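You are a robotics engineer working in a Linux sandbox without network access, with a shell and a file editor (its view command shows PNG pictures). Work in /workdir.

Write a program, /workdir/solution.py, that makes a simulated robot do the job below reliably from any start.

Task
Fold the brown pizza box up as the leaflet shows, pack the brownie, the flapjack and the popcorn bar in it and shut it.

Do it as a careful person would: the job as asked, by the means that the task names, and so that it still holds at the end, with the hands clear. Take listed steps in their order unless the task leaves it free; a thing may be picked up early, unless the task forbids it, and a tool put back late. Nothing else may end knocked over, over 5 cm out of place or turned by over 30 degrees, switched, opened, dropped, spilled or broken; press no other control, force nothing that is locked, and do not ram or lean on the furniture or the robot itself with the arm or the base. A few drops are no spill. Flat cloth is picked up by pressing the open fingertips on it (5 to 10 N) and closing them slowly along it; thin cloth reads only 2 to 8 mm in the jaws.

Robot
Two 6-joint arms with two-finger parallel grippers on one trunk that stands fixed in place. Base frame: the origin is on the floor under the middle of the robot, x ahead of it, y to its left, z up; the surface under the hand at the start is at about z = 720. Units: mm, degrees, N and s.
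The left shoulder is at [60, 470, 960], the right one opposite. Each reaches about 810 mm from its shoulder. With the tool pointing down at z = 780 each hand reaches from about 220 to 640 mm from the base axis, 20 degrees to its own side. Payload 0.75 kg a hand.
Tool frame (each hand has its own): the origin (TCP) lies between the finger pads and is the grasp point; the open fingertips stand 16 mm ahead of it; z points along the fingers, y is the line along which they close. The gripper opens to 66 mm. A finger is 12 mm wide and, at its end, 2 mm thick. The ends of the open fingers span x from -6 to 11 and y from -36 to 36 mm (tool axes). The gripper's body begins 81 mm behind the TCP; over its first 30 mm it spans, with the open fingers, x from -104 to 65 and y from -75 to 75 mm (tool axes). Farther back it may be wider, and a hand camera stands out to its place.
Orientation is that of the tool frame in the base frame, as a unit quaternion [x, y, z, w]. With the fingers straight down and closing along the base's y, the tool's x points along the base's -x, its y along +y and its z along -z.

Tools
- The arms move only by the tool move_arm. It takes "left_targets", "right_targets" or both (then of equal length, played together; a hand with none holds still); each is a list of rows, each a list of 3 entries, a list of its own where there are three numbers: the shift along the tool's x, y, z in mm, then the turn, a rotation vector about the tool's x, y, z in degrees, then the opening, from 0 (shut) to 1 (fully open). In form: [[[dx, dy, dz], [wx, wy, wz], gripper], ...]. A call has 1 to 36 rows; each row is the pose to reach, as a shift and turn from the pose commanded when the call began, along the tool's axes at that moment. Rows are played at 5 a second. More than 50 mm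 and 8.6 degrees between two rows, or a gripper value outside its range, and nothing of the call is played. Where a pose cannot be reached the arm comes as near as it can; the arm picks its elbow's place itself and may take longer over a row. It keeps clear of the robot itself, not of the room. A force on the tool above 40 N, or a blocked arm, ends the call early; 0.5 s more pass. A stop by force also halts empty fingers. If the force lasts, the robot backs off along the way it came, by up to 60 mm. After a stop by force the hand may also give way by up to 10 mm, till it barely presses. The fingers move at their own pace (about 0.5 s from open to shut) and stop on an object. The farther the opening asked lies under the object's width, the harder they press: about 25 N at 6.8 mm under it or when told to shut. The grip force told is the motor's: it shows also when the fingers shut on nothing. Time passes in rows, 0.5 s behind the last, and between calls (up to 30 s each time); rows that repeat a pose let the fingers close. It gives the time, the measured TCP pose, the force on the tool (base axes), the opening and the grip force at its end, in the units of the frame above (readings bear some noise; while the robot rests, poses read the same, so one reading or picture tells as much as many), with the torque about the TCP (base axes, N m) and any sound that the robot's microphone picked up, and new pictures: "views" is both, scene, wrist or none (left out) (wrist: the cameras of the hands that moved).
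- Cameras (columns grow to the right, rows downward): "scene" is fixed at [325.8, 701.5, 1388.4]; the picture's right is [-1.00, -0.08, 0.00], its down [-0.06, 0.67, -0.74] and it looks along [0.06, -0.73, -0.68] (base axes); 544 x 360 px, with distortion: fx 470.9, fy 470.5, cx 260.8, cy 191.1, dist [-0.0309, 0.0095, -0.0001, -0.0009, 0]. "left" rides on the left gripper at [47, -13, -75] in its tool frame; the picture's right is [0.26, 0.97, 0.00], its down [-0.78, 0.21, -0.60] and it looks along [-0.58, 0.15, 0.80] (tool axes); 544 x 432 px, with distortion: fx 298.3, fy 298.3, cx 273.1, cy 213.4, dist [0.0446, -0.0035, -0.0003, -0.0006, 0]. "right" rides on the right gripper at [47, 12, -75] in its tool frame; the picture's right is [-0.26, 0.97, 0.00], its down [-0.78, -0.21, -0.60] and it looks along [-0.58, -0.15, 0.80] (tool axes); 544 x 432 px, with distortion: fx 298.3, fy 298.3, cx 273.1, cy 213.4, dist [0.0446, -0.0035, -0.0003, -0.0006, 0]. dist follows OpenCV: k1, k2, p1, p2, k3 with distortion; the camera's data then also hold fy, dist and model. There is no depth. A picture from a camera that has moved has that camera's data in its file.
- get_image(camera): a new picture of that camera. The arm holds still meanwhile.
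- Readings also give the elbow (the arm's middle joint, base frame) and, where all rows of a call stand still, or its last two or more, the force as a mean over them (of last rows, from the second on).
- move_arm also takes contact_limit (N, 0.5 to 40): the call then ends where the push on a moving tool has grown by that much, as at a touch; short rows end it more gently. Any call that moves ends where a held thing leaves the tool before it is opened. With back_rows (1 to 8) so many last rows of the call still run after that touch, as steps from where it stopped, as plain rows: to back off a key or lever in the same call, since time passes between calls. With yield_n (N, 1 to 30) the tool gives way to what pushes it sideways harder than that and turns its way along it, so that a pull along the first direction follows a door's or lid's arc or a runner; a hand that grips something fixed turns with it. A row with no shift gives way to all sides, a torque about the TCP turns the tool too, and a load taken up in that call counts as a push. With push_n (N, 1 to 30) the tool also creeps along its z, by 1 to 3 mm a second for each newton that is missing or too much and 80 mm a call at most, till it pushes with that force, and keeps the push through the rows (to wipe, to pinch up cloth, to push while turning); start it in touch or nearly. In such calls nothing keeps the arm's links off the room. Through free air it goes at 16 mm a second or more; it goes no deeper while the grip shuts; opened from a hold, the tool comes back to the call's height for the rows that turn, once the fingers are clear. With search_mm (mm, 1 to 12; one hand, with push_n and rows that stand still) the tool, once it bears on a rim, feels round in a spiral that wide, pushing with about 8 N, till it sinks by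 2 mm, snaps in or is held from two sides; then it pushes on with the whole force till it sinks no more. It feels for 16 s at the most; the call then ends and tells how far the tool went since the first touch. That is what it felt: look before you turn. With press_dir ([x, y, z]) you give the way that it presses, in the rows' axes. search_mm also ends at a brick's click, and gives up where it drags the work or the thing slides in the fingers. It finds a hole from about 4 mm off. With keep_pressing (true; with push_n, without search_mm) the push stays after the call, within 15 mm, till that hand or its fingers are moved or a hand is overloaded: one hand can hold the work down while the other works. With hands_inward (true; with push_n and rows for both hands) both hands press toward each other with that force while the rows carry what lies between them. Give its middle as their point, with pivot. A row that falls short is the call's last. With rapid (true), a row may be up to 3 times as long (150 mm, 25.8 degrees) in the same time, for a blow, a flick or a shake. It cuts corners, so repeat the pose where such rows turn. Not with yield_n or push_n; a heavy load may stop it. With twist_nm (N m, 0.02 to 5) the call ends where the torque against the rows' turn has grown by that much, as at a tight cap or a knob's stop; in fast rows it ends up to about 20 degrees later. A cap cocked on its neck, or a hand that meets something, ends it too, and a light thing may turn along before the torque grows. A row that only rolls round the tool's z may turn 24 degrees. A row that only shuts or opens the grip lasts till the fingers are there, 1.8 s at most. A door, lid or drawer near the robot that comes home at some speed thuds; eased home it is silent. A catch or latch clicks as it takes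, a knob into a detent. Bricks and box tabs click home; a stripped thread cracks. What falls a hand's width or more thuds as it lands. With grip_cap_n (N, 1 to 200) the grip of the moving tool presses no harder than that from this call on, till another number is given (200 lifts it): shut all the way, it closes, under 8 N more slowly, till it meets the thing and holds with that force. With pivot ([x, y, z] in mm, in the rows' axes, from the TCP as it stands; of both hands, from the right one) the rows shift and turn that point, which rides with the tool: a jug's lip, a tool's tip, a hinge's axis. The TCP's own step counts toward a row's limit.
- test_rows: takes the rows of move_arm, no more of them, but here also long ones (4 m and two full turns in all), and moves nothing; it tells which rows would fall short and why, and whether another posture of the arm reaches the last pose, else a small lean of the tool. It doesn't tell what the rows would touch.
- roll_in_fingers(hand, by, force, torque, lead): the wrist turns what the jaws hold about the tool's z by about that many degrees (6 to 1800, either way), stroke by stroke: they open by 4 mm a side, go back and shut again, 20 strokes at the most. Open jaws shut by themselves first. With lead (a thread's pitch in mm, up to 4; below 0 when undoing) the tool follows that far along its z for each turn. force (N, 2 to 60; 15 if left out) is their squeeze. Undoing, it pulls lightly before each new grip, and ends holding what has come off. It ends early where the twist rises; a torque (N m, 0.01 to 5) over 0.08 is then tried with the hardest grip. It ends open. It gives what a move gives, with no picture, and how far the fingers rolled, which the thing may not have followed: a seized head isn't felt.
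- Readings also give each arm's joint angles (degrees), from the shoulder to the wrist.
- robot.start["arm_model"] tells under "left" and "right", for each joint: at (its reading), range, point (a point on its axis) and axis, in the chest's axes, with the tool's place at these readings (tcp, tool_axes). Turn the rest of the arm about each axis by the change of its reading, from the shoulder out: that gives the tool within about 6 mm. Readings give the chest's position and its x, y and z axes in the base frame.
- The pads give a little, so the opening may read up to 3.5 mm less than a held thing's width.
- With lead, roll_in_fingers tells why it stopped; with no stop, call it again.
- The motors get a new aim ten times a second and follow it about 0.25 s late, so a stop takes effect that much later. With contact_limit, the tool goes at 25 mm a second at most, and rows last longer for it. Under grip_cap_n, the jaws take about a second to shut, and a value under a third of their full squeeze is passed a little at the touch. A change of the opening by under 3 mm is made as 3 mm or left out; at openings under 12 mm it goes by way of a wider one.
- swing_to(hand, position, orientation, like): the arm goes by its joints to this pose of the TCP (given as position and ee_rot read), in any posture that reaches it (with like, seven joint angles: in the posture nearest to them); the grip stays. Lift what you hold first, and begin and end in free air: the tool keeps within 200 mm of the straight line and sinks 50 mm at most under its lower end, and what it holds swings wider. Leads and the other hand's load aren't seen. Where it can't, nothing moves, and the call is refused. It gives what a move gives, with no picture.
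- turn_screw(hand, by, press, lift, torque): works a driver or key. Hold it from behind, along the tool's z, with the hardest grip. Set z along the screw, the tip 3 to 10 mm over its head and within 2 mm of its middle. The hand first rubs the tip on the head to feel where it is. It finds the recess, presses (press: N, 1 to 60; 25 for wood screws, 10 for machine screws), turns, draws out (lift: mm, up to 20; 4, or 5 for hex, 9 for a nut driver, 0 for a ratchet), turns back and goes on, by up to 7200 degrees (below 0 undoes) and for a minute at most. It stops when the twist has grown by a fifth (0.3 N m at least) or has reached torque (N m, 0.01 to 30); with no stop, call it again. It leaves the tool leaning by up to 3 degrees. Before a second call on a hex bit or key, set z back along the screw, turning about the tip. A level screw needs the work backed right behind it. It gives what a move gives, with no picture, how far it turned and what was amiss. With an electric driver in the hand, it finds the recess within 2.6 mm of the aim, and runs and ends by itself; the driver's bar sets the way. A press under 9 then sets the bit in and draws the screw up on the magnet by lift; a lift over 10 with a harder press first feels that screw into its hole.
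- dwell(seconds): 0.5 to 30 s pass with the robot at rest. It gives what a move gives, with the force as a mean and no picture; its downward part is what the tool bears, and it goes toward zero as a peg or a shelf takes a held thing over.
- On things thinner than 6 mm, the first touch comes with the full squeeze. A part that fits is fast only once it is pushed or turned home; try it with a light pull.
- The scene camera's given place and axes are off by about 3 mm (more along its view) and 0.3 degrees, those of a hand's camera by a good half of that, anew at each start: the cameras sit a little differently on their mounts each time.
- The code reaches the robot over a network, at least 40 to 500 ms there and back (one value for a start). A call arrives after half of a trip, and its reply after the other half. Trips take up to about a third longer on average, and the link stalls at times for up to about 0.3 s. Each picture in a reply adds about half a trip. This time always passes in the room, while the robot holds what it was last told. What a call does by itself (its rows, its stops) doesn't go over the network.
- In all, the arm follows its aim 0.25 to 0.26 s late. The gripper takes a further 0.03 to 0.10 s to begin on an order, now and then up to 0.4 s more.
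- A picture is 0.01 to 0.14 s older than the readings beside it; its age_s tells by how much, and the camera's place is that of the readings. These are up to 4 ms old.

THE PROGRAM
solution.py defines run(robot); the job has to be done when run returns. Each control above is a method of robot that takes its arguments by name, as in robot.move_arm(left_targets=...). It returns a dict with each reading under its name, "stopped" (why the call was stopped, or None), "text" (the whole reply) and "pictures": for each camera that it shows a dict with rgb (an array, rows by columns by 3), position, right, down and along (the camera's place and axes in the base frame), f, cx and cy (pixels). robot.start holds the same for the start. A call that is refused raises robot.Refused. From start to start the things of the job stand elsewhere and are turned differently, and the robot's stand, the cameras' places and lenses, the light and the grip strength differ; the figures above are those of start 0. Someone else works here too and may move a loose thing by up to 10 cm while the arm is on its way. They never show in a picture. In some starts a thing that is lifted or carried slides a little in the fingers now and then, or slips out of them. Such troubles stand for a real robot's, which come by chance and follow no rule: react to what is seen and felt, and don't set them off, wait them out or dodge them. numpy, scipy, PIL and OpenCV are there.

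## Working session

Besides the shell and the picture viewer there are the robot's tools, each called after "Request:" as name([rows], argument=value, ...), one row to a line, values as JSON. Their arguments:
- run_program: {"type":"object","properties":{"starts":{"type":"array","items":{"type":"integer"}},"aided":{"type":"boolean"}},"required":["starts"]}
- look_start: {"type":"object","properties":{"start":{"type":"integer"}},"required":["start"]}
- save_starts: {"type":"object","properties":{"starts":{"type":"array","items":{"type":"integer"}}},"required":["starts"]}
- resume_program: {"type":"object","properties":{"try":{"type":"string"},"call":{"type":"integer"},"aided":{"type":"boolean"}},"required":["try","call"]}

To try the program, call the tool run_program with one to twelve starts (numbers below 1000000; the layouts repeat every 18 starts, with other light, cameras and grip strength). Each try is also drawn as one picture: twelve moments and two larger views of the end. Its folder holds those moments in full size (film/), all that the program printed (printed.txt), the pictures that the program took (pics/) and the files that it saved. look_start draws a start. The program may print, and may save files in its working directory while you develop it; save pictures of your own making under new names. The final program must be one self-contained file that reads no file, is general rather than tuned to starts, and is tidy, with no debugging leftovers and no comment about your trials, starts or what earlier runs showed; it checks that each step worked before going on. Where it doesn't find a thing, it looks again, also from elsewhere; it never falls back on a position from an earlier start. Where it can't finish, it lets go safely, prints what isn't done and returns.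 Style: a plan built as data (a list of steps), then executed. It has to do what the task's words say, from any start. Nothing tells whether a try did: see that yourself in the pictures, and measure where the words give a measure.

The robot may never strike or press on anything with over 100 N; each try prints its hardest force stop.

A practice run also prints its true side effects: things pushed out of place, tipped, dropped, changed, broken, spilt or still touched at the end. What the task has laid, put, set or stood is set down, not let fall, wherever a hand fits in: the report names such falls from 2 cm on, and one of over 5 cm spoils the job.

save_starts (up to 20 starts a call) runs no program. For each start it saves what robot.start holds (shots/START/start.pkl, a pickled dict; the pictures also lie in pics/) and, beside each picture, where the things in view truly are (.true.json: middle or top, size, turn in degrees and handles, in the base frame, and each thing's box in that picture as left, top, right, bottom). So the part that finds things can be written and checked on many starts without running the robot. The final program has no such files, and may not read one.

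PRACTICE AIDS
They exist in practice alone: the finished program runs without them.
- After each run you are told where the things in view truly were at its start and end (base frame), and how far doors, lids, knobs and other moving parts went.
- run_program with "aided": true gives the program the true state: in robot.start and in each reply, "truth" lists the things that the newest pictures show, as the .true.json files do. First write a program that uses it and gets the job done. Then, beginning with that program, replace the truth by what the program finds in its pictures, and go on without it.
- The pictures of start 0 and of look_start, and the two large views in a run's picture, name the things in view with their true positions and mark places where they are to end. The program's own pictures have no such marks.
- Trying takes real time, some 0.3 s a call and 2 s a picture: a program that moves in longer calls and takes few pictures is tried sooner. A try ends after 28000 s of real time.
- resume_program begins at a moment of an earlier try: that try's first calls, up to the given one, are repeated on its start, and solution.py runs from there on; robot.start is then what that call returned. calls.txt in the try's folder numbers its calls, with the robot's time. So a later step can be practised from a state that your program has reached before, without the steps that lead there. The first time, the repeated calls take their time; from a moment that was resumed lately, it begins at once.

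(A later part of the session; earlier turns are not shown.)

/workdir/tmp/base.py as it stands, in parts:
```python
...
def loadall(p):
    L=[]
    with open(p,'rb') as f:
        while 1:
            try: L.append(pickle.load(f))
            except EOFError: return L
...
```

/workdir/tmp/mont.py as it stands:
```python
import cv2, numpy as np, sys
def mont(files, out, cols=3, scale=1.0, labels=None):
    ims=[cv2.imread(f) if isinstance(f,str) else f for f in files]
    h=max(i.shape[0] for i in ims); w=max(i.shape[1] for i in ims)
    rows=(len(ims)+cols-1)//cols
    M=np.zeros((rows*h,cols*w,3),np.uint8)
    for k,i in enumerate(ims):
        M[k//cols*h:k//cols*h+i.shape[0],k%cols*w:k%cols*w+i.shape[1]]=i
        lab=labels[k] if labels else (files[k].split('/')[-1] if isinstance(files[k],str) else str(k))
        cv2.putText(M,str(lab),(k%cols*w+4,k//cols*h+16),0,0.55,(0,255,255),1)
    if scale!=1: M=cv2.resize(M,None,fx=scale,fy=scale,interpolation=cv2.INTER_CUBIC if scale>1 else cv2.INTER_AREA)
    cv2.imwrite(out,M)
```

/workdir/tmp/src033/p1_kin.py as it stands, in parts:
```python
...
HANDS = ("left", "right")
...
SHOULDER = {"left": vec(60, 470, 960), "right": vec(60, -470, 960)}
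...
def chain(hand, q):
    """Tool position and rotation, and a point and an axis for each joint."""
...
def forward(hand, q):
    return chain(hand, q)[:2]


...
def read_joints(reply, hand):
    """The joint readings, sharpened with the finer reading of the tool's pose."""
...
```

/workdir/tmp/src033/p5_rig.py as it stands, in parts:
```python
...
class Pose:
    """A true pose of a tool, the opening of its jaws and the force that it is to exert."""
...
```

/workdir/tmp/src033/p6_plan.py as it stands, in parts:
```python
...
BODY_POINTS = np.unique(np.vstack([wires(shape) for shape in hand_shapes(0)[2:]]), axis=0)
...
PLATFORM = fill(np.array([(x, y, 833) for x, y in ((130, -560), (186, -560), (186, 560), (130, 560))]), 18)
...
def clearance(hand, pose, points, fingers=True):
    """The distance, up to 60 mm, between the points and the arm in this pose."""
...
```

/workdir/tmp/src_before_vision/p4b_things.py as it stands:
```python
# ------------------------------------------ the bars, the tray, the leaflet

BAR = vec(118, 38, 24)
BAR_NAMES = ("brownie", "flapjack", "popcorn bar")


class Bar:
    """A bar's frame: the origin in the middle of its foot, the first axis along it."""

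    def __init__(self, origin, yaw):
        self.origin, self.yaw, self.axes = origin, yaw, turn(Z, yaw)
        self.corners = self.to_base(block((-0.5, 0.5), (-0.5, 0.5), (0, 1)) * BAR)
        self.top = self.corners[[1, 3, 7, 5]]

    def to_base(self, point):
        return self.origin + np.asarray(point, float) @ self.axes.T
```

```bash
cd /workdir; awk '$1+0>=290 && $1+0<=360 && $4!="get"' runs/033_start37/log.txt | sed 's/  */ /g; s/stops so far[^]]*//' | cut -c1-260 | head -60
```

```text
290 t801 s7 mov r2: e[ 0.2 -0. -1.9] F[-1. 1. 3.] T-0.06 g65.9/0.0 
291 t804 s7 mov z[-0.4 2.5] r9: e[ 0.4 -0.7 -0.3] F[ 3. 4. 25.] T0.77 g65.0/0.0 
292 t811 s7 mov z[1.2 2.3] r7: e[ 1.1 -0.3 -0.7] F[-7. -3. 6.] T-0.37 g61.1/4.6 
293 t815 s7 mov z[7.7 3.5] r19: e[ 6.6 -2. -10.4] F[-5. 0. 4.] T-0.68 g11.6/0.1 !! ["right hand out of reach, approached as far as the arm can: row 16 (row 16: the arm would meet the robot's body; short by 3.0 mm and 3.0 degrees)"]
294 t816 s7 mov l5: e[-0.1 0.1 -0. ] F[-3. 3. -0.] T-0.02 g65.8/0.1 
295 t817 s7 swi 
296 t819 s7 mov z[5.5 5.5] r14: e[ 0.1 1.7 -108.7] F[ -7. -6. -10.] T0.25 g0.0/0.0 !! ["right hand out of reach, approached as far as the arm can: row 4 (row 4: the arm would meet the robot's body; short by 11.0 mm and 0.0 degrees)"]
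297 t820 s7 mov z[5.6 5.6] r14: e[ 0.2 0.1 -108.6] F[ -7. -7. -10.] T0.25 g0.0/0.0 !! ["right hand out of reach, approached as far as the arm can: row 4 (row 4: the arm would meet the robot's body; short by 14.0 mm and 0.0 degrees)"]
298 t822 s7 mov z[5.6 5.6] r14: e[ 0. -0. -108.6] F[-7. -6. -9.] T0.24 g0.0/0.0 !! ["right hand out of reach, approached as far as the arm can: row 4 (row 4: the arm would meet the robot's body; short by 13.0 mm and 0.0 degrees)"]
302 t826 s7 mov r12: e[ 25.4 -1.5 -28.5] F[-1. 1. 0.] T0.08 g35.5/0.0 !! ['stopped in row 2 (right hand): the force on the tool passed its limit at 40 N (the readings are from after the stop); the commanded pose is now the measured one']
303 t828 s7 mov l5: e[0. 0.1 0. ] F[-2. 1. 1.] T0.04 g65.8/0.2 
304 t829 s7 swi 
305 t832 s7 mov r13: e[ 1.5 -1.1 -0. ] F[ 0. 1. -6.] T0.00 g66.0/0.0 
306 t834 s7 swi 
310 t839 s7 mov r7: e[ 0.2 -5.2 -0.3] F[5. 2. 3.] T-0.03 g66.0/0.0 
312 t840 s7 mov r2: e[-1.8 -1.9 0.8] F[ 0. -1. 3.] T-0.03 g66.0/0.1 
313 t843 s7 mov z[-0.3 2.4] r9: e[-1.6 0.3 -0.3] F[ 0. -0. 16.] T-0.18 g65.8/0.2 
314 t850 s7 mov z[1.3 2.6] r7: e[ 4. 4.1 -0.6] F[-7. -4. 3.] T-0.26 g57.2/4.6 
315 t854 s7 mov r19: e[ 6.8 3.7 -9.7] F[-5. -2. -1.] T-0.05 g10.7/0.1 !! ["right hand out of reach, approached as far as the arm can: row 17 (row 17: the arm would meet the robot's body; short by 3.0 mm and 3.0 degrees)"]
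316 t856 s7 mov l5: e[0.1 0. 0.1] F[-2. 1. 1.] T0.01 g65.8/0.0 
317 t857 s7 swi 
318 t858 s7 mov z[6.4 6.4] r13: e[ 0.1 0.3 -108. ] F[-5. -2. -0.] T-0.48 g0.0/10.1 !! ["right hand out of reach, approached as far as the arm can: row 4 (row 4: the arm would meet the robot's body; short by 13.0 mm and 0.0 degrees)"]
319 t860 s7 mov z[6.4 6.4] r14: e[ 0.1 -0. -108. ] F[-5. -2. 1.] T-0.52 g0.0/9.6 !! ["right hand out of reach, approached as far as the arm can: row 4 (row 4: the arm would meet the robot's body; short by 13.0 mm and 0.0 degrees)"]
320 t862 s7 mov z[6.4 6.4] r14: e[ 0. 0. -108.] F[-5. -3. -0.] T-0.48 g0.0/9.6 !! ["right hand out of reach, approached as far as the arm can: row 4 (row 4: the arm would meet the robot's body; short by 13.0 mm and 0.0 degrees)"]
324 t865 s7 mov r12: e[ 19.8 0.6 -26.3] F[ 1. -1. -3.] T-0.09 g34.8/0.0 !! ['stopped in row 1 (right hand): the force on the tool passed its limit at 47 N (the readings are from after the stop); the commanded pose is now the measured one']
325 t867 s7 mov l5: e[ 0. -0. -0.1] F[-1. 3. 1.] T0.07 g65.8/0.1 
326 t868 s7 swi 
327 t872 s7 mov r13: e[-1.3 1. 2.2] F[ 0. 0. -5.] T0.01 g65.8/0.0 
328 t872 s7 swi 
332 t878 s7 mov r8: e[ 1.2 1.4 -0.4] F[4. 3. 2.] T-0.04 g65.8/0.1 
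334 t880 s7 mov r3: e[-0.5 1.3 -0. ] F[2. 4. 3.] T-0.06 g65.8/0.2 
335 t882 s7 mov z[-0.4 2.4] r9: e[-1.4 -0.8 -0.3] F[ 1. 2. 16.] T0.54 g65.3/0.1 
336 t890 s7 mov z[1.3 2.3] r7: e[ 2.5 2.6 -0.7] F[-5. -5. 4.] T-0.28 g56.8/5.4 
337 t894 s7 mov r19: e[ 0.9 0.9 -8.6] F[-5. -3. 3.] T-0.20 g15.7/0.0 !! ["right hand out of reach, approached as far as the arm can: row 16 (row 16: the arm would meet the robot's body; short by 4.0 mm and 4.0 degrees)"]
338 t896 s7 mov l5: e[ 0. -0. 0.1] F[-2. 2. 0.] T0.03 g65.8/0.1 
339 t896 s7 swi 
340 t898 s7 mov z[7.1 7.1] r13: e[ 0.1 1.2 -107.1] F[-6. -3. -4.] T-0.09 g0.0/9.3 !! ["right hand out of reach, approached as far as the arm can: row 4 (row 4: the arm would meet the robot's body; short by 13.0 mm and 0.0 degrees)"]
341 t900 s7 mov z[7. 7.] r13: e[ 0. 0.3 -107.2] F[-5. -2. -4.] T-0.22 g0.0/9.6 !! ["right hand out of reach, approached as far as the arm can: row 4 (row 4: the arm would meet the robot's body; short by 15.0 mm and 0.0 degrees)"]
342 t901 s7 mov z[7. 7.] r13: e[ 0. 0. -107.2] F[-6. -3. -3.] T-0.26 g0.0/9.6 !! ["right hand out of reach, approached as far as the arm can: row 4 (row 4: the arm would meet the robot's body; short by 14.0 mm and 0.0 degrees)"]
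346 t906 s7 mov r11: e[ 9.4 147.7 -89.4] F[-1. 0. 1.] T0.09 g44.9/0.0 !! ['stopped in row 1 (right hand): the force on the tool passed its limit at 42 N (the readings are from after the stop); the commanded pose is now the measured one']
347 t908 s7 mov l5: e[0.1 0. 0. ] F[-3. 3. 1.] T0.07 g65.8/0.0 
348 t909 s7 swi 
349 t913 s7 mov r13: e[ 1.7 0.6 -1.4] F[-0. 0. -6.] T0.04 g65.9/0.0 
350 t914 s7 swi 
354 t921 s7 mov r10: e[ 0.2 1.6 -1.9] F[4. 5. 2.] T0.01 g65.9/0.0 
356 t923 s7 mov r5: e[-0.4 1.8 0.5] F[ 0. -1. 4.] T-0.06 g35.9/0.1 
357 t927 s7 mov r18: e[ 1.1 0.6 -1.4] F[ 4. 11. 5.] T-0.10 g1.9/33.1 
358 t930 s7 mov r8: e[ 1. -0.5 -6.3] F[ 1. 1. -6.] T0.06 g65.9/0.0 
```

```bash
cd /workdir; cat src/p6_plan.py; sed -n 60,122p src/p1_kin.py; grep -l "robot's body" runs/*/log.txt; cat tmp/base.py
```

```text
# ------------------------------------------------- keeping clear of things

def fill(corners, step):
    """Points spread over a flat convex polygon and along its rim."""
    rim = np.vstack([np.linspace(a, b, int(np.linalg.norm(b - a) / step) + 1, endpoint=False)
                     for a, b in zip(corners, np.roll(corners, -1, 0))])
    middle = rim.mean(0)
    rings = int(np.linalg.norm(rim - middle, axis=1).min() / (1.5 * step))
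    return np.vstack([rim] + [middle + (k + 0.5) / (rings + 0.5) * (rim[::2] - middle) for k in range(rings)])


def wires(shape, step=20.0):
    """Points along the lines that join a shape's corners."""
    return np.vstack([np.linspace(a, b, int(np.linalg.norm(b - a) / step) + 2)
                      for i, a in enumerate(shape) for b in shape[:i] if np.isclose(a, b).sum() == 2] + [shape])


PANEL_POINTS = [fill(panel.corners, 15) for panel in PANELS]
BODY_BLOCKS = np.array([(shape.min(0), shape.max(0)) for shape in hand_shapes(0)[2:]])
BODY_POINTS = np.unique(np.vstack([wires(shape) for shape in hand_shapes(0)[2:]]), axis=0)
FINGER_FACES = np.unique(ConvexHull(finger_shape(1, 0)).equations.round(4), axis=0)
PLATFORM = fill(np.array([(x, y, 833) for x, y in ((130, -560), (186, -560), (186, 560), (130, 560))]), 18)


def box_points(box):
    return np.vstack([points @ rot.T + shift for points, rot, shift in zip(PANEL_POINTS, box.rots, box.shifts)])


def arm_points(hand, pose):
    _, _, joints, axes = chain(hand, inverse(hand, pose.pos, pose.rot))
    around = 40 * np.array([axes[1], np.cross(axes[1], axes[3])])
    forearm = np.linspace(joints[2], joints[3], 8)[:, None] + np.vstack([around, -around])
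    local = np.vstack([BODY_POINTS, *hand_shapes(pose.opening)[:2]])
    return np.vstack([pose.pos + local @ pose.rot.T, *forearm])


def clearance(hand, pose, points, fingers=True):
    """The distance, up to 60 mm, between the points and the arm in this pose."""
    local = (points - pose.pos) @ pose.rot
    local = local[(abs(local - (-23, 0, -100)) < (150, 136, 176)).all(1)]
    outside = np.maximum(np.maximum(BODY_BLOCKS[:, :1] - local, local - BODY_BLOCKS[:, 1:]), 0)
    gap = np.sqrt((outside ** 2).sum(2).min(initial=3600))
    if fingers:
        local[:, 1] = abs(local[:, 1]) - pose.opening / 2
        gap = (local @ FINGER_FACES[:, :3].T + FINGER_FACES[:, 3]).max(1).min(initial=gap)
    elbow, wrist = chain(hand, inverse(hand, pose.pos, pose.rot))[2][2:4]
    high = points[points[:, 2] > wrist[2] - 100] - wrist
    along = np.clip(high @ (elbow - wrist) / FOREARM ** 2, 0, 1)
    return (np.linalg.norm(high - along[:, None] * (elbow - wrist), axis=1) - 45).min(initial=gap)


def some(poses):
    return poses[:2] + poses[:1:-max(len(poses) // 7, 1)][::-1]


class Room:
    """What stands around the box: points to keep the arms from, and the table that it takes up."""

    def __init__(self, surfaces, blank):
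        """The table is trusted only a little beyond where the blank lay on it."""
        self.points, self.last_y = np.vstack([PLATFORM, *surfaces]), box_points(blank)[:, 1].min() - 10
        self.least_x = np.clip(335, blank.origin[0] - 90, blank.origin[0] - 20)
        fence = np.linspace((0, self.last_y - 110, 0), (900, self.last_y - 110, 0), 90)
        self.taken = cKDTree(np.vstack([fence, *surfaces])[:, :2])

    def gaps(self, box, places):
        """How far the box would lie from other things in each of these places."""
        outline = np.vstack([box.corners(panel.name) for panel in PANELS])
        outline = fill(box.to_box(outline[ConvexHull(outline[:, :2]).vertices]), 20)
        points = np.array([(outline @ turn(Z, yaw).T)[:, :2] + (x, y) for x, y, yaw in places])
        return self.taken.query(points, distance_upper_bound=30)[0].min(1)

    def ease(self, arm, poses, solid, card, other=(), least=-np.inf):
        """How freely the arm takes these poses; from 1 on it has all the room that it should have."""
        ease = arm.leeway(poses) / 6
        for pose in some(poses):
            if ease <= least:
                break
            ease = min(ease, clearance(arm.hand, pose, solid) / 10, (pose.pos[1] - self.last_y) / 10,
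                       clearance(arm.hand, pose, card, fingers=False) / 6,
                       ((BODY_POINTS @ pose.rot[2]).min() + pose.pos[2] - TABLE_Z) / 10,
                       clearance(arm.hand, pose, other) / 30 if len(other) else ease)
        return ease


def raised(hand, pose, height):
    """The pose lifted to at least this height, and drawn in if that takes it beyond reach."""
    pose = pose.but(Z * max(TABLE_Z + height - pose.pos[2], 0), push=(0, 0, 0))
    while inverse(hand, pose.pos, pose.rot)[2] < JOINT_LOW[2] + np.radians(5):
        pose = pose.but(5 * unit(SHOULDER[hand] - pose.pos) * (1, 1, 0))
    return pose


def route(arm, goal, points):
    """A way through free air to the goal, or None."""
    ends = np.array([arm.pose.pos, goal.pos])
    needed = np.array([clearance(arm.hand, pose, points) for pose in (arm.pose, goal)]) - 4
    for height in (0, 120, 180, 250, 330):
        start, end = raised(arm.hand, arm.pose, height), raised(arm.hand, goal, height)
        for stops in ([start, end], [start, parked(arm.hand), end]):
            way = [start] + [pose for a, b in zip(stops, stops[1:]) for pose in arm.swing(a, b)] + [goal]
            poses = (a.toward(b, share) for a, b in zip([arm.pose] + way, way)
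                     for share in np.linspace(0, 1, a.rows_to(b, 25) + 1)[1:])
            if all(arm.reaches(pose) and clearance(arm.hand, pose, points)
                   > min(25, *(needed + 0.2 * np.maximum(np.linalg.norm(ends - pose.pos, axis=1) - 60, 0)))
                   for pose in poses):
                return way
    return None


def hand_rot(closing, lean=0.0, toward=0.0):
    """Fingers down and closing along one bearing, the hand then leaning toward another."""
    y = vec(cos(closing), sin(closing), 0)
    return turn(vec(-sin(toward), cos(toward), 0), lean) @ np.column_stack([np.cross(Z, y), y, -Z])


def parked(hand):
    if hand == "left":
        return Pose(vec(310, 300, 960), hand_rot(15), FULL_OPEN)
    return Pose(vec(330, -480, 1000), hand_rot(165), FULL_OPEN)



# -------------------------------------------------------------- kinematics

SHOULDER = {"left": vec(60, 470, 960), "right": vec(60, -470, 960)}
UPPER_ARM, FOREARM, HAND_LENGTH = vec(59.55, 0, 300), 300.0, 199.75
JOINT_SIGNS = {"left": vec(-1, 1, 1, -1, 1, -1), "right": np.ones(6)}
JOINT_LOW = np.radians([-170, -98, 24, -170, 8, -171])
JOINT_HIGH = np.radians([170, 69.7, 168, 170, 122, 171])
FULL_OPEN = 66.0


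def chain(hand, q):
    """Tool position and rotation, and a point and an axis for each joint."""
    waist = spin(Z * q[0])
    fore = waist @ spin(Y * (q[1] + q[2]))
    rolled = fore @ spin(Z * q[3])
    rot = rolled @ spin(Y * q[4]) @ spin(Z * q[5])
    shoulder = SHOULDER[hand]
    elbow = shoulder + waist @ spin(Y * q[1]) @ UPPER_ARM
    wrist = elbow + FOREARM * fore[:, 2]
    points = np.array([shoulder, shoulder, elbow, wrist, wrist, wrist])
    axes = np.array([Z, waist[:, 1], waist[:, 1], fore[:, 2], rolled[:, 1], rot[:, 2]])
    return wrist + HAND_LENGTH * rot[:, 2], rot, points, axes


def forward(hand, q):
    return chain(hand, q)[:2]


def jacobian(hand, q, point=(0, 0, 0)):
    pos, rot, points, axes = chain(hand, q)
    return np.vstack([np.cross(axes, pos + rot @ point - points).T, axes.T])


def inverse(hand, pos, rot):
    """Joint angles, with the elbow up, for one pose or many; a pose beyond reach gives a stretched arm."""
    x, y, z = (pos - HAND_LENGTH * rot[..., 2] - SHOULDER[hand]).T
    upper, crank = np.linalg.norm(UPPER_ARM), np.arctan2(UPPER_ARM[0], UPPER_ARM[2])
    bend = np.arccos(np.clip((x * x + y * y + z * z - upper ** 2 - FOREARM ** 2) / (2 * upper * FOREARM), -1, 1))
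    waist = np.arctan2(y, x)
    pitch = np.arctan2(np.hypot(x, y), z) + bend - np.arctan2(FOREARM * np.sin(bend), upper + FOREARM * np.cos(bend))
    ahead, left, up = np.moveaxis(rot, (-2, -1), (0, 1))
    ahead, left = np.cos(waist) * ahead + np.sin(waist) * left, np.cos(waist) * left - np.sin(waist) * ahead
    under, along = np.cos(pitch) * ahead - np.sin(pitch) * up, np.sin(pitch) * ahead + np.cos(pitch) * up
    return vec(waist, pitch - bend - crank, bend + crank, np.arctan2(left[2], under[2]),
               np.arccos(np.clip(along[2], -1, 1)), np.arctan2(along[1], -along[0])).T


def within_limits(q):
    return bool(np.all(q >= JOINT_LOW) and np.all(q <= JOINT_HIGH))


def read_joints(reply, hand):
    """The joint readings, sharpened with the finer reading of the tool's pose."""
    q = np.radians(np.delete(reply[hand + "_joint angles"], 2)) * JOINT_SIGNS[hand]
    pos, rot = forward(hand, q)
    read_rot = Rotation.from_quat(reply[hand + "_ee_rot"]).as_matrix()
    noise = np.repeat([0.1, 7e-4], 3)
    error = np.r_[reply[hand + "_position"] - pos, rotvec(read_rot @ rot.T)] / noise
    jac = jacobian(hand, q) / noise[:, None]
    return q + np.linalg.solve(jac.T @ jac + np.eye(6) / 6e-4 ** 2, jac.T @ error)


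runs/026_start12/log.txt
runs/027_start13/log.txt
runs/033_start37/log.txt
import glob,pickle,sys,time
sys.path.insert(0,'/workdir/tmp')
for f in sorted(glob.glob('/workdir/src/p*.py')): exec(compile(open(f).read(),f,'exec'))
from mont import mont
np.set_printoptions(precision=2,suppress=True,linewidth=220)
def loadall(p):
    L=[]
    with open(p,'rb') as f:
        while 1:
            try: L.append(pickle.load(f))
            except EOFError: return L
CEN={'front wall':(0,-116.2),'wall top':(0,-144.2),'right side':(111.1,0),'left side':(-111.1,0),'inner wall':(0,-171.5),'back wall':(0,116.3),'lid':(0,227.4),'':(0,0),'left front ear':(-111,-117.6),'right front ear':(111,-117.6),'left back ear':(-111,115.85),'right back ear':(111,115.85)}
def flat_truth(things):
    T={t['name'][16:]:t for t in things if t['name'].startswith('brown p')}
    a=np.array([complex(*CEN[k]) for k in CEN if k in T]); b=np.array([complex(*T[k]['centre'][:2]) for k in CEN if k in T])
    yaw=np.angle(((b-b.mean())*np.conj(a-a.mean())).sum()); t=b.mean()-a.mean()*np.exp(1j*yaw); return vec(t.real,t.imag,np.degrees(yaw)%360)
def overlay(tr,v,box=None,sc=1):
    im=cv2.resize((255*(v.rgb[...,::-1]/255)**.75).astype('uint8'),None,fx=sc,fy=sc,interpolation=cv2.INTER_CUBIC); ch,m,px,dark=tr.strokes_in(v,box or tr.box)
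    if len(ch):
        for p,c in zip(px,v.peaks(px,dark)): cv2.line(im,*(((p[0,[2,-3]]+.5)*sc-.5)*16).astype(int).tolist(),(0,int(255*c),int(255*(1-c))),1,cv2.LINE_AA,4)
    return im
def rundir(n): return sorted(glob.glob(f'/workdir/runs/{n}*'))[-1]
def withpics(d,r):
    for c,p in r['pictures'].items(): p['rgb']=cv2.imread(glob.glob(f"{d}/{c}_{r['n']:03d}_*.jpg")[0])[...,::-1]
    return r
def tracker_at(r):
    t=Tracker(r['track'][2]); t.state=r['track'][0].copy(); t.spread=r['track'][1].astype(float); return t
```

```bash
cd /workdir; cat > tmp/body.py <<'EOF'
exec(open('/workdir/tmp/base.py').read())
rows=[]
for d in sorted(glob.glob('runs/02[678]*')+glob.glob('runs/033*')):
    for r in loadall(d+'/log.pkl'):
        if 'right_position' not in r: continue
        for h in HANDS:
            if h not in r.get('want',{}): continue
            q=read_joints(r,h); pos,rot=forward(h,q); pts=pos+BODY_POINTS@rot.T; w=chain(h,q)[2][3]
            bad="robot's body" in r['text'] and h+' hand out' in r['text']
            c=clearance(h,Pose(pos,rot,0),PLATFORM)
            rows.append((bad,d[5:],r['n'],h,np.hypot(*(w-SHOULDER[h])[:2]),w,c,np.degrees(q).round(),pts[pts[:,0].argmin()]))
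np.set_printoptions(precision=0)
for r in rows:
    if r[0]: print(*[round(x) if isinstance(x,float) else x for x in r[1:]])
print('ok, nearest wrist')
for r in sorted([r for r in rows if not r[0]],key=lambda r:r[4])[:14]: print(*[round(x) if isinstance(x,float) else x for x in r[1:]])
print('ok, least platform')
for r in sorted([r for r in rows if not r[0]],key=lambda r:r[6])[:14]: print(*[round(x) if isinstance(x,float) else x for x in r[1:]])
EOF
python3 tmp/body.py; grep -h "robot's body" runs/026_start12/log.txt runs/027_start13/log.txt | cut -c1-250 | head; grep -n -A14 "def hand_shapes" src/*.py
```

```text
026_start12 419 right 311 [ 210. -197.  923.] 31 [ 61.  28. 129. -70.  27.  41.] [ 178. -217.  924.]
026_start12 422 right 312 [ 210. -197.  924.] 32 [ 61.  27. 129. -70.  27.  40.] [ 179. -216.  924.]
027_start13 432 right 138 [ 191. -427. 1044.] 35 [ 18. -25. 160. -18.  35. -28.] [ 139. -422.  928.]
033_start37 293 right 202 [ 216. -341.  927.] 20 [ 40.  19. 152. -94.  21.  61.] [ 177. -359.  807.]
033_start37 296 right 202 [ 215. -341.  927.] 20 [ 40.  19. 152. -93.  21.  60.] [ 176. -360.  807.]
033_start37 297 right 202 [ 215. -341.  927.] 20 [ 40.  19. 152. -93.  21.  59.] [ 176. -360.  807.]
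033_start37 298 right 202 [ 216. -341.  928.] 20 [ 40.  19. 152. -93.  21.  59.] [ 176. -360.  807.]
033_start37 315 right 214 [ 212. -319.  925.] 22 [ 45.  20. 149. -86.  24.  58.] [ 176. -329.  929.]
033_start37 318 right 214 [ 212. -319.  925.] 22 [ 45.  20. 149. -86.  24.  58.] [ 176. -329.  929.]
033_start37 319 right 214 [ 212. -319.  925.] 22 [ 45.  20. 149. -86.  24.  58.] [ 176. -329.  929.]
033_start37 320 right 214 [ 212. -319.  925.] 22 [ 45.  20. 149. -86.  24.  58.] [ 176. -329.  929.]
033_start37 337 right 219 [ 217. -317.  929.] 19 [ 44.  20. 148. -78.  22.  50.] [ 176. -334.  810.]
033_start37 340 right 219 [ 216. -317.  929.] 19 [ 44.  20. 149. -79.  22.  51.] [ 176. -334.  809.]
033_start37 341 right 219 [ 216. -317.  929.] 19 [ 44.  20. 149. -78.  22.  51.] [ 176. -334.  809.]
033_start37 342 right 219 [ 216. -317.  929.] 19 [ 44.  20. 149. -78.  22.  51.] [ 176. -334.  809.]
ok, nearest wrist
028_start23 336 right 148 [ 203. -435. 1029.] 48 [ 14. -19. 160. -20.  17. -53.] [ 172. -452.  906.]
027_start1 260 right 158 [ 195. -387. 1032.] 50 [ 32. -17. 158. -44.  28. -12.] [ 161. -403. 1036.]
033_start40 267 right 165 [ 217. -420. 1033.] 53 [ 18. -16. 157. -30.  19. -36.] [ 184. -437. 1036.]
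028_start35 361 right 167 [ 178. -352. 1034.] 37 [ 45. -16. 156. -39.  35.  14.] [ 141. -358. 1036.]
027_start1 271 right 168 [ 206. -388. 1033.] 51 [ 29. -15. 156. -42.  27. -16.] [ 173. -405. 1037.]
028_start23 347 right 169 [ 224. -428. 1030.] 52 [ 14. -14. 156. -20.  17. -53.] [ 192. -445.  907.]
028_start35 372 right 173 [ 189. -355. 1035.] 46 [ 42. -15. 155. -39.  34.  11.] [ 152. -362. 1037.]
033_start40 299 right 173 [ 224. -415. 1035.] 57 [ 19. -15. 155. -32.  21. -32.] [ 190. -431. 1037.]
028_start35 383 right 173 [ 187. -352. 1037.] 44 [ 43. -15. 155. -38.  35.  11.] [ 150. -358. 1040.]
033_start38 487 left 174 [ 234.  461. 1140.] 60 [ -3. -32. 142.  -2.  68.  19.] [ 166.  459. 1037.]
033_start38 471 left 175 [ 235.  464. 1138.] 60 [ -2. -31. 143.  -2.  67.  20.] [ 167.  462. 1035.]
028_start35 339 right 175 [ 197. -361. 1044.] 38 [ 38. -16. 154. -24.  36.  -3.] [ 149. -354.  926.]
033_start38 479 left 177 [ 237.  464. 1140.] 60 [ -2. -31. 142.  -2.  68.  21.] [ 169.  463. 1037.]
033_start40 289 right 180 [ 232. -419. 1035.] 60 [ 16. -14. 154. -30.  19. -37.] [ 199. -436. 1038.]
ok, least platform
027_start15 126 left 516 [245. -12. 948.] 0 [-69.  49.  74.  -5.  27.  17.] [182. -49. 843.]
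027_start9 83 right 502 [249.  -5. 947.] 0 [ 68.  47.  79.  -6.  51. -20.] [182.  35. 841.]
028_start35 238 left 520 [234. -20. 950.] 0 [-71.  49.  73. -11.  42. 138.] [117. -36. 845.]
033_start48 123 right 425 [259. -94. 946.] 1 [ 62.  36. 102.  -5.  42. 150.] [186. -79. 842.]
028_start35 291 left 397 [257. 125. 926.] 1 [-60.  35. 109. -21.  27. -64.] [179.  92. 803.]
028_start35 240 left 569 [258. -63. 950.] 1 [-70.  60.  51.  -9.  53. 135.] [142. -79. 846.]
028_start35 239 left 569 [258. -63. 950.] 1 [-70.  60.  51.  -9.  53. 135.] [142. -79. 846.]
026_start4 117 left 531 [228. -33. 986.] 2 [-72.  48.  69.  26.  36. 135.] [166.  -6. 878.]
026_start11 113 left 398 [255. 123. 917.] 3 [ -61.   37.  109. -108.   14.  -44.] [187.  41. 847.]
028_start25 206 right 416 [ 259. -105.  942.] 3 [ 61.  35. 105.  35.  18. -59.] [188. -78. 839.]
027_start9 81 right 503 [249.  -4. 971.] 3 [ 68.  44.  79.  -6.  54. -21.] [182.  36. 865.]
027_start5 203 right 252 [ 242. -296.  957.] 3 [  44.   15.  142.   17.   18. -141.] [ 128. -289.  901.]
028_start25 381 right 314 [ 307. -276.  937.] 3 [  38.   25.  129.    3.   28. -131.] [ 188. -273.  834.]
027_start9 131 right 383 [ 247. -136.  940.] 3 [ 61.  32. 113. -11.  20. 153.] [189. -99. 833.]
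419 t980 s10 mov r21: e[-13.9   0.    5.4] F[-6.  6. 22.] T-0.46 g44.9/2.5   !! ["right hand out of reach, approached as far as the arm can: row 14 (row 14: the arm would meet the robot's body; short by 4.0 mm and 4.0 degrees)"]
422 t984 s10 mov r13: e[ -1.8  -0.3 -99.8] F[-8.  6. 22.] T-0.47 g51.5/0.0   !! ["right hand out of reach, approached as far as the arm can: row 1 (row 1: the arm would meet the robot's body; short by 9.0 mm and 1.0 degrees)"]
432 t1144 s7 mov r8: e[-8.  -6.9  3. ] F[-5. -3. -0.] T-0.07 g65.9/0.1   !! ["right hand out of reach, approached as far as the arm can: row 7 (row 7: the arm would meet the robot's body; short by 8.0 mm and 1.0 degrees)"]
src/p3_view.py:15:def hand_shapes(opening):
src/p3_view.py-16-    """Convex pieces of a hand in its tool frame, the two fingers first."""
src/p3_view.py-17-    return [finger_shape(1, opening), finger_shape(-1, opening), block((-40, 24), (-76, 76), (-72, -100)),
src/p3_view.py-18-            block((-50, 22), (-26, 26), (-100, -215)), block((-112, -45), (-24, 24), (-92, -145)),
src/p3_view.py-19-            block((20, 66), (-24, 24), (-68, -98))]
src/p3_view.py-20-
src/p3_view.py-21-
src/p3_view.py-22-class View:
src/p3_view.py-23-    """One picture with its camera's place, and how strongly lines show in it."""
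src/p3_view.py-24-
src/p3_view.py-25-    def __init__(self, name, reply):
src/p3_view.py-26-        picture = reply["pictures"][name]
src/p3_view.py-27-        self.name, self.rgb = name, np.asarray(picture["rgb"], np.uint8)
src/p3_view.py-28-        self.lens = np.array([[picture["f"], 0, picture["cx"]],
src/p3_view.py-29-                              [0, picture.get("fy", picture["f"]), picture["cy"]], [0, 0, 1]])
```

```bash
cd /workdir; cat > tmp/body.py <<'EOF'
exec(open('/workdir/tmp/base.py').read())
rows=[]
E={z:np.linspace((186,-560,z),(186,560,z),200) for z in (833,815,800,785,770,755)}
for d in sorted(glob.glob('runs/02[678]*')+glob.glob('runs/033*')):
    for r in loadall(d+'/log.pkl'):
        if 'right_position' not in r: continue
        for h in HANDS:
            if h not in r.get('want',{}): continue
            q=read_joints(r,h); pos,rot=forward(h,q); pts=pos+BODY_POINTS@rot.T
            if pts[:,0].min()>215: continue
            bad="robot's body" in r['text'] and h+' hand out' in r['text']
            c=[round(clearance(h,Pose(pos,rot,0),e)) for e in E.values()]
            low=pts[pts[:,2]<840]
            rows.append((bad,d[5:],r['n'],r['tag'],h,c,low[low[:,0].argmin()] if len(low) else 0))
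np.set_printoptions(precision=0)
for r in rows:
    if r[0] and r[2] in(419,432,293,315,337): print(*r[1:])
print('ok')
for r in sorted([r for r in rows if not r[0]],key=lambda r:min(r[5][1:]))[:22]: print(*r[1:])
EOF
python3 tmp/body.py
```

```text
026_start12 419 s10 right [31, 15, 3, 9, 16, 25] [ 189. -217.  799.]
027_start13 432 s7 right [31, 40, 48, 55, 60, 60] 0
033_start37 293 s7 right [20, 4, 0, 0, 11, 26] [ 177. -359.  807.]
033_start37 315 s7 right [22, 6, 0, 0, 9, 24] [ 177. -339.  804.]
033_start37 337 s7 right [18, 2, 0, 1, 14, 28] [ 176. -334.  810.]
ok
026_start0 43 s1 left [14, 0, 4, 10, 17, 23] [184.   5. 813.]
026_start0 44 s1 left [24, 10, 0, 0, 7, 14] [180.   3. 798.]
026_start12 51 s1 left [12, 0, 4, 10, 24, 38] [184.  16. 819.]
026_start12 66 s1 left [8, 0, 2, 11, 26, 41] [181.  20. 822.]
026_start12 67 s1 left [17, 8, 0, 1, 7, 22] [180.  20. 803.]
026_start4 110 s1 left [5, 0, 0, 0, 2, 11] [168.  -6. 809.]
026_start4 111 s1 left [15, 3, 0, 0, 0, 2] [168.  -8. 795.]
027_start9 83 s1 right [0, 0, 12, 27, 42, 57] [184.  35. 827.]
027_start9 84 s1 right [5, 0, 0, 14, 29, 44] [183.  34. 828.]
028_start25 127 s1 left [11, 0, 1, 9, 19, 30] [185.  96. 822.]
028_start35 291 s6 left [0, 0, 2, 14, 24, 27] [179.  92. 803.]
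028_start35 322 s7 right [19, 11, 0, 0, 0, 13] [ 174. -314.  794.]
028_start35 336 s7 right [17, 14, 8, 0, 1, 7] [ 178. -312.  785.]
033_start37 324 s7 right [20, 4, 0, 6, 15, 29] [ 181. -339.  808.]
033_start37 346 s7 right [15, 0, 0, 5, 18, 33] [ 180. -335.  813.]
026_start12 52 s1 left [22, 11, 1, 5, 11, 23] [186.  13. 803.]
027_start13 420 s7 right [24, 18, 9, 1, 9, 16] [ 185. -345.  789.]
033_start37 302 s7 right [19, 2, 1, 5, 16, 30] [ 181. -360.  810.]
026_start11 78 s3 left [1, 2, 6, 18, 30, 42] [185.  15. 832.]
027_start13 448 s7 right [19, 13, 6, 2, 8, 17] [ 184. -352.  791.]
027_start13 449 s7 right [19, 13, 6, 2, 9, 17] [ 184. -353.  791.]
033_start48 123 s1 right [1, 2, 14, 29, 44, 55] [187. -79. 828.]
```

```bash
cd /workdir; cat src/p4b_things.py; grep "^bar\|^== bar" runs/033_start38/log.txt | tail -24; ls runs/033_start38/left_4[6-9]* runs/033_start38/left_5[01]* | xargs -n1 basename | tr '\n' ' '; python3 tmp/v.py 033_start38 'left_470*,left_472*,left_474*,left_476*,left_505*,left_509*' 3 0.8
```

```text
# ------------------------------------------ the bars, the tray, the leaflet

BAR, BAR_FOOT = vec(118, 38, 24), 3.5
BAR_COLOURS = {"brownie": (4.1, 0.10, 0.0), "flapjack": (4.7, 0.21, 0.47), "popcorn bar": (5.0, 0.03, 0.22)}
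BAR_NAMES = tuple(BAR_COLOURS)


def rectangle(length, width, height):
    return block((-0.5, 0.5), (-0.5, 0.5), [1])[[0, 1, 3, 2]] * (length, width, height)


def rim(corners):
    return list(zip(corners, np.roll(corners, -1, 0)))


class Pattern:
    """How a thing on the table is known: by straight lines, and by what a view measures at some spots."""

    def __init__(self, lines, spots):
        knots = [np.linspace(a, b, int(np.sqrt(np.linalg.norm(b - a) / 7)) + 1) for a, b in lines]
        self.lines = np.array([pair for line in knots for pair in zip(line, line[1:])])
        self.spots, self.size = spots, np.linalg.norm(self.lines[..., :2], axis=-1).max()

    def scores(self, views, places, slack):
        signs = self.spots + [(partial(View.evidence, slack=slack), self.lines)] * (slack < 8)
        return sum(place_scores(partial(measure, view), points, places) for view in views for measure, points in signs)

    def find(self, views, middle, reach, swing):
        """Likely places within so many mm and degrees of `middle`, best first, each with its score."""
        step, found = max(reach / 22, 5), []
        places = places_around(middle, reach, swing, step, np.degrees(1.3 * step / self.size))
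        for place in best_apart(places, self.scores(views, places, step), (1, 1, np.radians(self.size)), 3 * step, 4):
            for fine in (step / 2.5, step / 6):
                angle = np.degrees(fine / self.size)
                places = places_around(place, 4 * fine, 3.5 * angle, fine, angle)
                scores = self.scores(views, places, fine)
                place = places[scores.argmax()]
            found.append((place, scores.max() / len(self.lines)))
        return sorted(found, key=lambda item: -item[1])

    def outline_support(self, view, place):
        """From 0 to 1: how surely the view shows all the lines of the thing in this place."""
        points = placed(np.linspace(self.lines[:, 0], self.lines[:, 1], 9, axis=1), place)
        pixels = view.project(np.stack([points, points], 1))
        shown = view.sample(view.clear, pixels[:, 0, ::4]).all(1)
        normals = stroke_normals(pixels)[:, None, None]
        peaks = np.max([view.peaks(pixels + off * normals, np.zeros(len(points), bool), 2) for off in (-2, 0, 2)], 0)
        return peaks[shown].sum() / max(shown.sum(), 0.8 * len(shown))


def on_leaflet(*points):
    """Points given across and up the leaflet's leaning page, in the frame of its stand."""
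    return np.array([(across, up * sin(30) - 92, up * cos(30) + 3) for across, up in points])


BAR_TOP = rectangle(*BAR) + BAR_FOOT * Z
BAR_SPOTS = block((-48, -16, 16, 48), (-9, 9), BAR_TOP[:1, 2])
ON_TRAY = dict(zip(BAR_NAMES, (-70 * Y, 0 * Y, 70 * Y)))
TRAY_RIM = rectangle(160, 220, 7)
TRAY = Pattern(rim(TRAY_RIM) + [line for shift in ON_TRAY.values() for line in rim(BAR_TOP + shift)],
               [(partial(View.likeness, colour=BAR_COLOURS[name], spread=0.1), BAR_SPOTS[[0, 3, 4, 7]] + shift)
                for name, shift in ON_TRAY.items()])
PAGE = on_leaflet((-210, -4), (210, -4), (210, 305), (-210, 305))
DRAWINGS = [*product((-152, -51, 48, 152), (138, 220)), (-154, 52), (-26, 48), (126, 44)]
LEAFLET = Pattern(rim(PAGE) + [on_leaflet((-203, up), (203, up)) for up in (94, 183, 273)]
                  + [on_leaflet((across, 94), (across, 273)) for across in (-102, 0, 102)],
                  [(View.browner, np.array([on_leaflet(middle, np.add(middle, beside)) for middle in DRAWINGS
                                            for beside in product((-46, 46), (-28, 28))]))])


def placed(points, place):
    return vec(*place[:2], TABLE_Z) + points @ turn(Z, place[2]).T


class Bar:
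    """A bar's frame: the origin in the middle of its foot, the first axis along it."""

    def __init__(self, place, usual_colour, views):
        """Learns the bar's colour from these views."""
        self.put(place)
        pixels = [view.project(placed(BAR_SPOTS, place)) for view in views]
        colours = np.vstack([view.sample(view.colours, at / 2)[view.sample(view.clear, at) > 0]
                             for view, at in zip(views, pixels)] + [usual_colour])
        self.likeness = partial(View.likeness, colour=tuple(np.median(colours, 0)), spread=0.1)
        self.pattern = Pattern(rim(BAR_TOP), [(self.likeness, BAR_SPOTS)])

    def put(self, place):
        self.place, self.origin, self.axes = place, placed(BAR_FOOT * Z, place), turn(Z, place[2])
        self.top = placed(BAR_TOP, place)

    def to_base(self, point):
        return self.origin + np.asarray(point, float) @ self.axes.T

    def sureness(self, view, place):
        return (self.pattern.outline_support(view, place)
                * min(0.5 + self.likeness(view, placed(BAR_SPOTS, place)).mean(), 1))

    def locate(self, view, reach, sure):
        """Finds the bar within `reach` mm of where it was; tells whether it did."""
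        for place, _ in self.pattern.find([view], self.place, reach, 90):
            if self.sureness(view, place) > sure:
                self.put(place)
                return True
        return False


bar 434 30 True [448.8 348.7  69.5] [ 2.  -2.8  1.8] 0.87
bar 448 30 True [ 377.6 -103.     7.4] [ 0.3  5.  -5.7] 0.47
bar 451 30 True [383.2 373.2  69.5] [ 2.2 -2.7 -1.8] 1.00
bar 465 30 True [376.9 -58.9   3.3] [-1.7  6.2 -1.1] 0.86
bar 468 30 True [317.6 397.7  69.5] [14.  31.   1.5] 0.67
== bar 470 30 False [331.6 428.7  71. ] [0. 0. 0.] 0.49
== bar 472 170 False [331.6 428.7  71. ] [0. 0. 0.] 0.53
bar 474 170 True [331.6 428.7  71. ] [-13.9 -32.7   0. ] 0.99
bar 476 30 True [317.7 396.   71. ] [14.  32.7  0.5] 0.67
== bar 478 30 False [331.7 428.6  71.5] [0. 0. 0.] 0.49
== bar 480 170 False [331.7 428.6  71.5] [0. 0. 0.] 0.52
bar 482 170 True [331.7 428.6  71.5] [-13.9 -32.7  -2.9] 0.99
bar 484 30 True [317.8 395.9  68.7] [12.8 30.2  2.6] 0.68
== bar 486 30 False [330.6 426.1  71.3] [0. 0. 0.] 0.45
== bar 488 170 False [330.6 426.1  71.3] [0. 0. 0.] 0.53
bar 490 170 True [330.6 426.1  71.3] [-12.4 -29.6   0.7] 0.99
bar 492 30 True [318.3 396.5  72. ] [ 4.2  5.  -2.3] 0.83
== bar 505 30 False [ 373.4   -7.2 -177.1] [0. 0. 0.] 0.29
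== bar 507 170 False [ 373.4   -7.2 -177.1] [0. 0. 0.] 0.49
== bar 509 170 False [ 373.4   -7.2 -177.1] [0. 0. 0.] 0.54
== bar 511 170 False [ 373.4   -7.2 -177.1] [0. 0. 0.] 0.54
== bar 513 170 False [ 373.4   -7.2 -177.1] [0. 0. 0.] 0.53
== bar 515 170 False [ 373.4   -7.2 -177.1] [0. 0. 0.] 0.54
bar 521 30 True [ 373.4   -7.2 -177.1] [-8.2 -0.8 -0.8] 0.66
left_463_s12.jpg left_465_s12.jpg left_468_s13.jpg left_470_s13.jpg left_472_s13.jpg left_474_s13.jpg left_476_s13.jpg left_478_s13.jpg left_480_s13.jpg left_482_s13.jpg left_484_s13.jpg left_486_s13.jpg left_488_s13.jpg left_490_s13.jpg left_492_s13.jpg left_498_s13.jpg left_503_s13.jpg left_505_s13.jpg left_507_s13.jpg left_509_s13.jpg left_511_s13.jpg left_513_s13.jpg left_515_s13.jpg left_518_s13.jpg 
```

View /workdir/tmp/a.png

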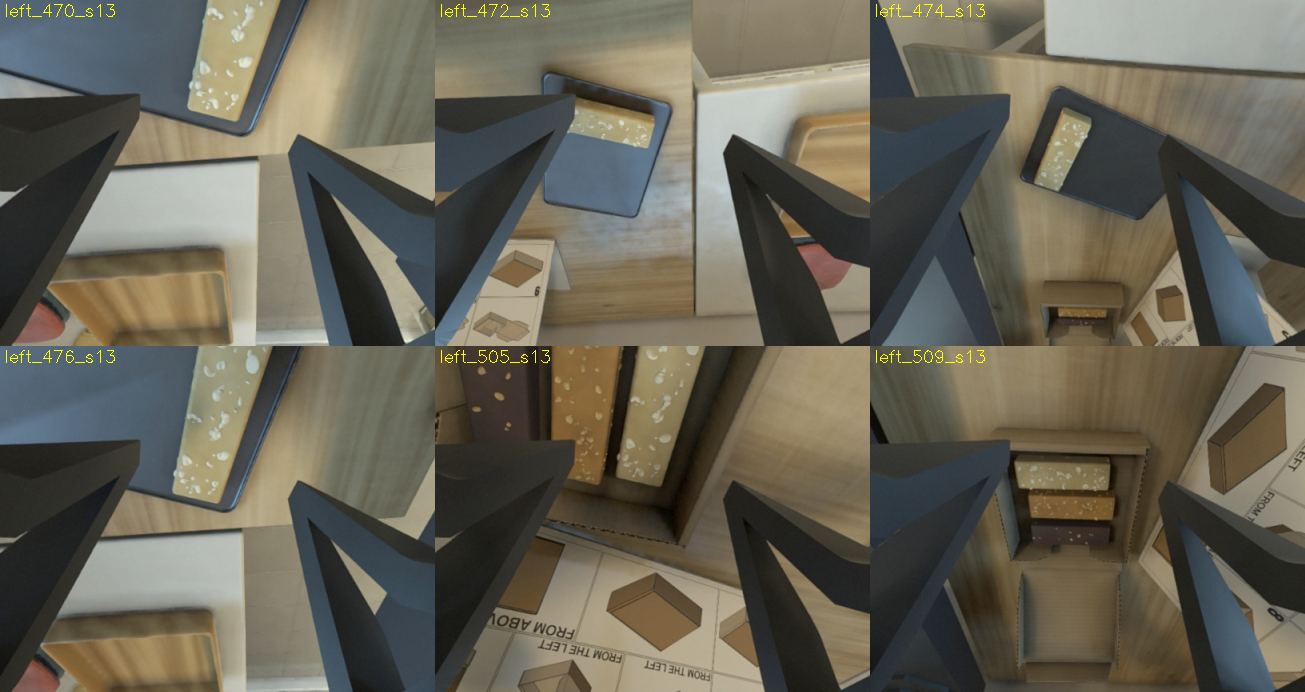

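```bash
cd /workdir; cat tmp/bb2.py; sed -n '/^def place_scores/,/^def stroke_normals/p' src/p3_view.py | head -40
```

```text
ONLY=1
exec(open('/workdir/tmp/bb.py').read())
import multiprocessing as mp
def one(pat):
  g=np.random.default_rng(0); o=[]
  for d,n,name,b,v,reach,true,inbox in cases(pat):
    p0=b.place+(np.r_[g.uniform(-70,70,2),g.uniform(-40,40)])
    for sp in(.07,.11,.15):
        b.likeness=partial(View.likeness,colour=b.likeness.keywords['colour'],spread=sp); b.pattern=Pattern(rim(BAR_TOP),[(b.likeness,BAR_SPOTS)]); v.charts.pop(b.likeness.keywords['colour'],0)
        good=bad=0
        for pl,_ in b.pattern.find([v],p0,170,90):
            s=b.sureness(v,pl); e=pl-true
            if np.linalg.norm(e[:2])<22 and abs((e[2]+90)%180-90)<8: good=max(good,s)
            else: bad=max(bad,s)
        o.append((name,inbox,sp,good,bad,d,n))
  return o
O=sum(mp.Pool(2).map(one,[d[5:] for d in glob.glob('runs/028*')]),[])
for name in BAR_NAMES:
  for ib in(False,True):
    for sp in(.07,.11,.15):
        A=np.array([o[3:5] for o in O if o[:3]==(name,ib,sp)]); print(name,ib,sp,len(A),'good',np.sort(A[:,0])[:11],'bad',np.sort(A[:,1])[::-1][:4])
```

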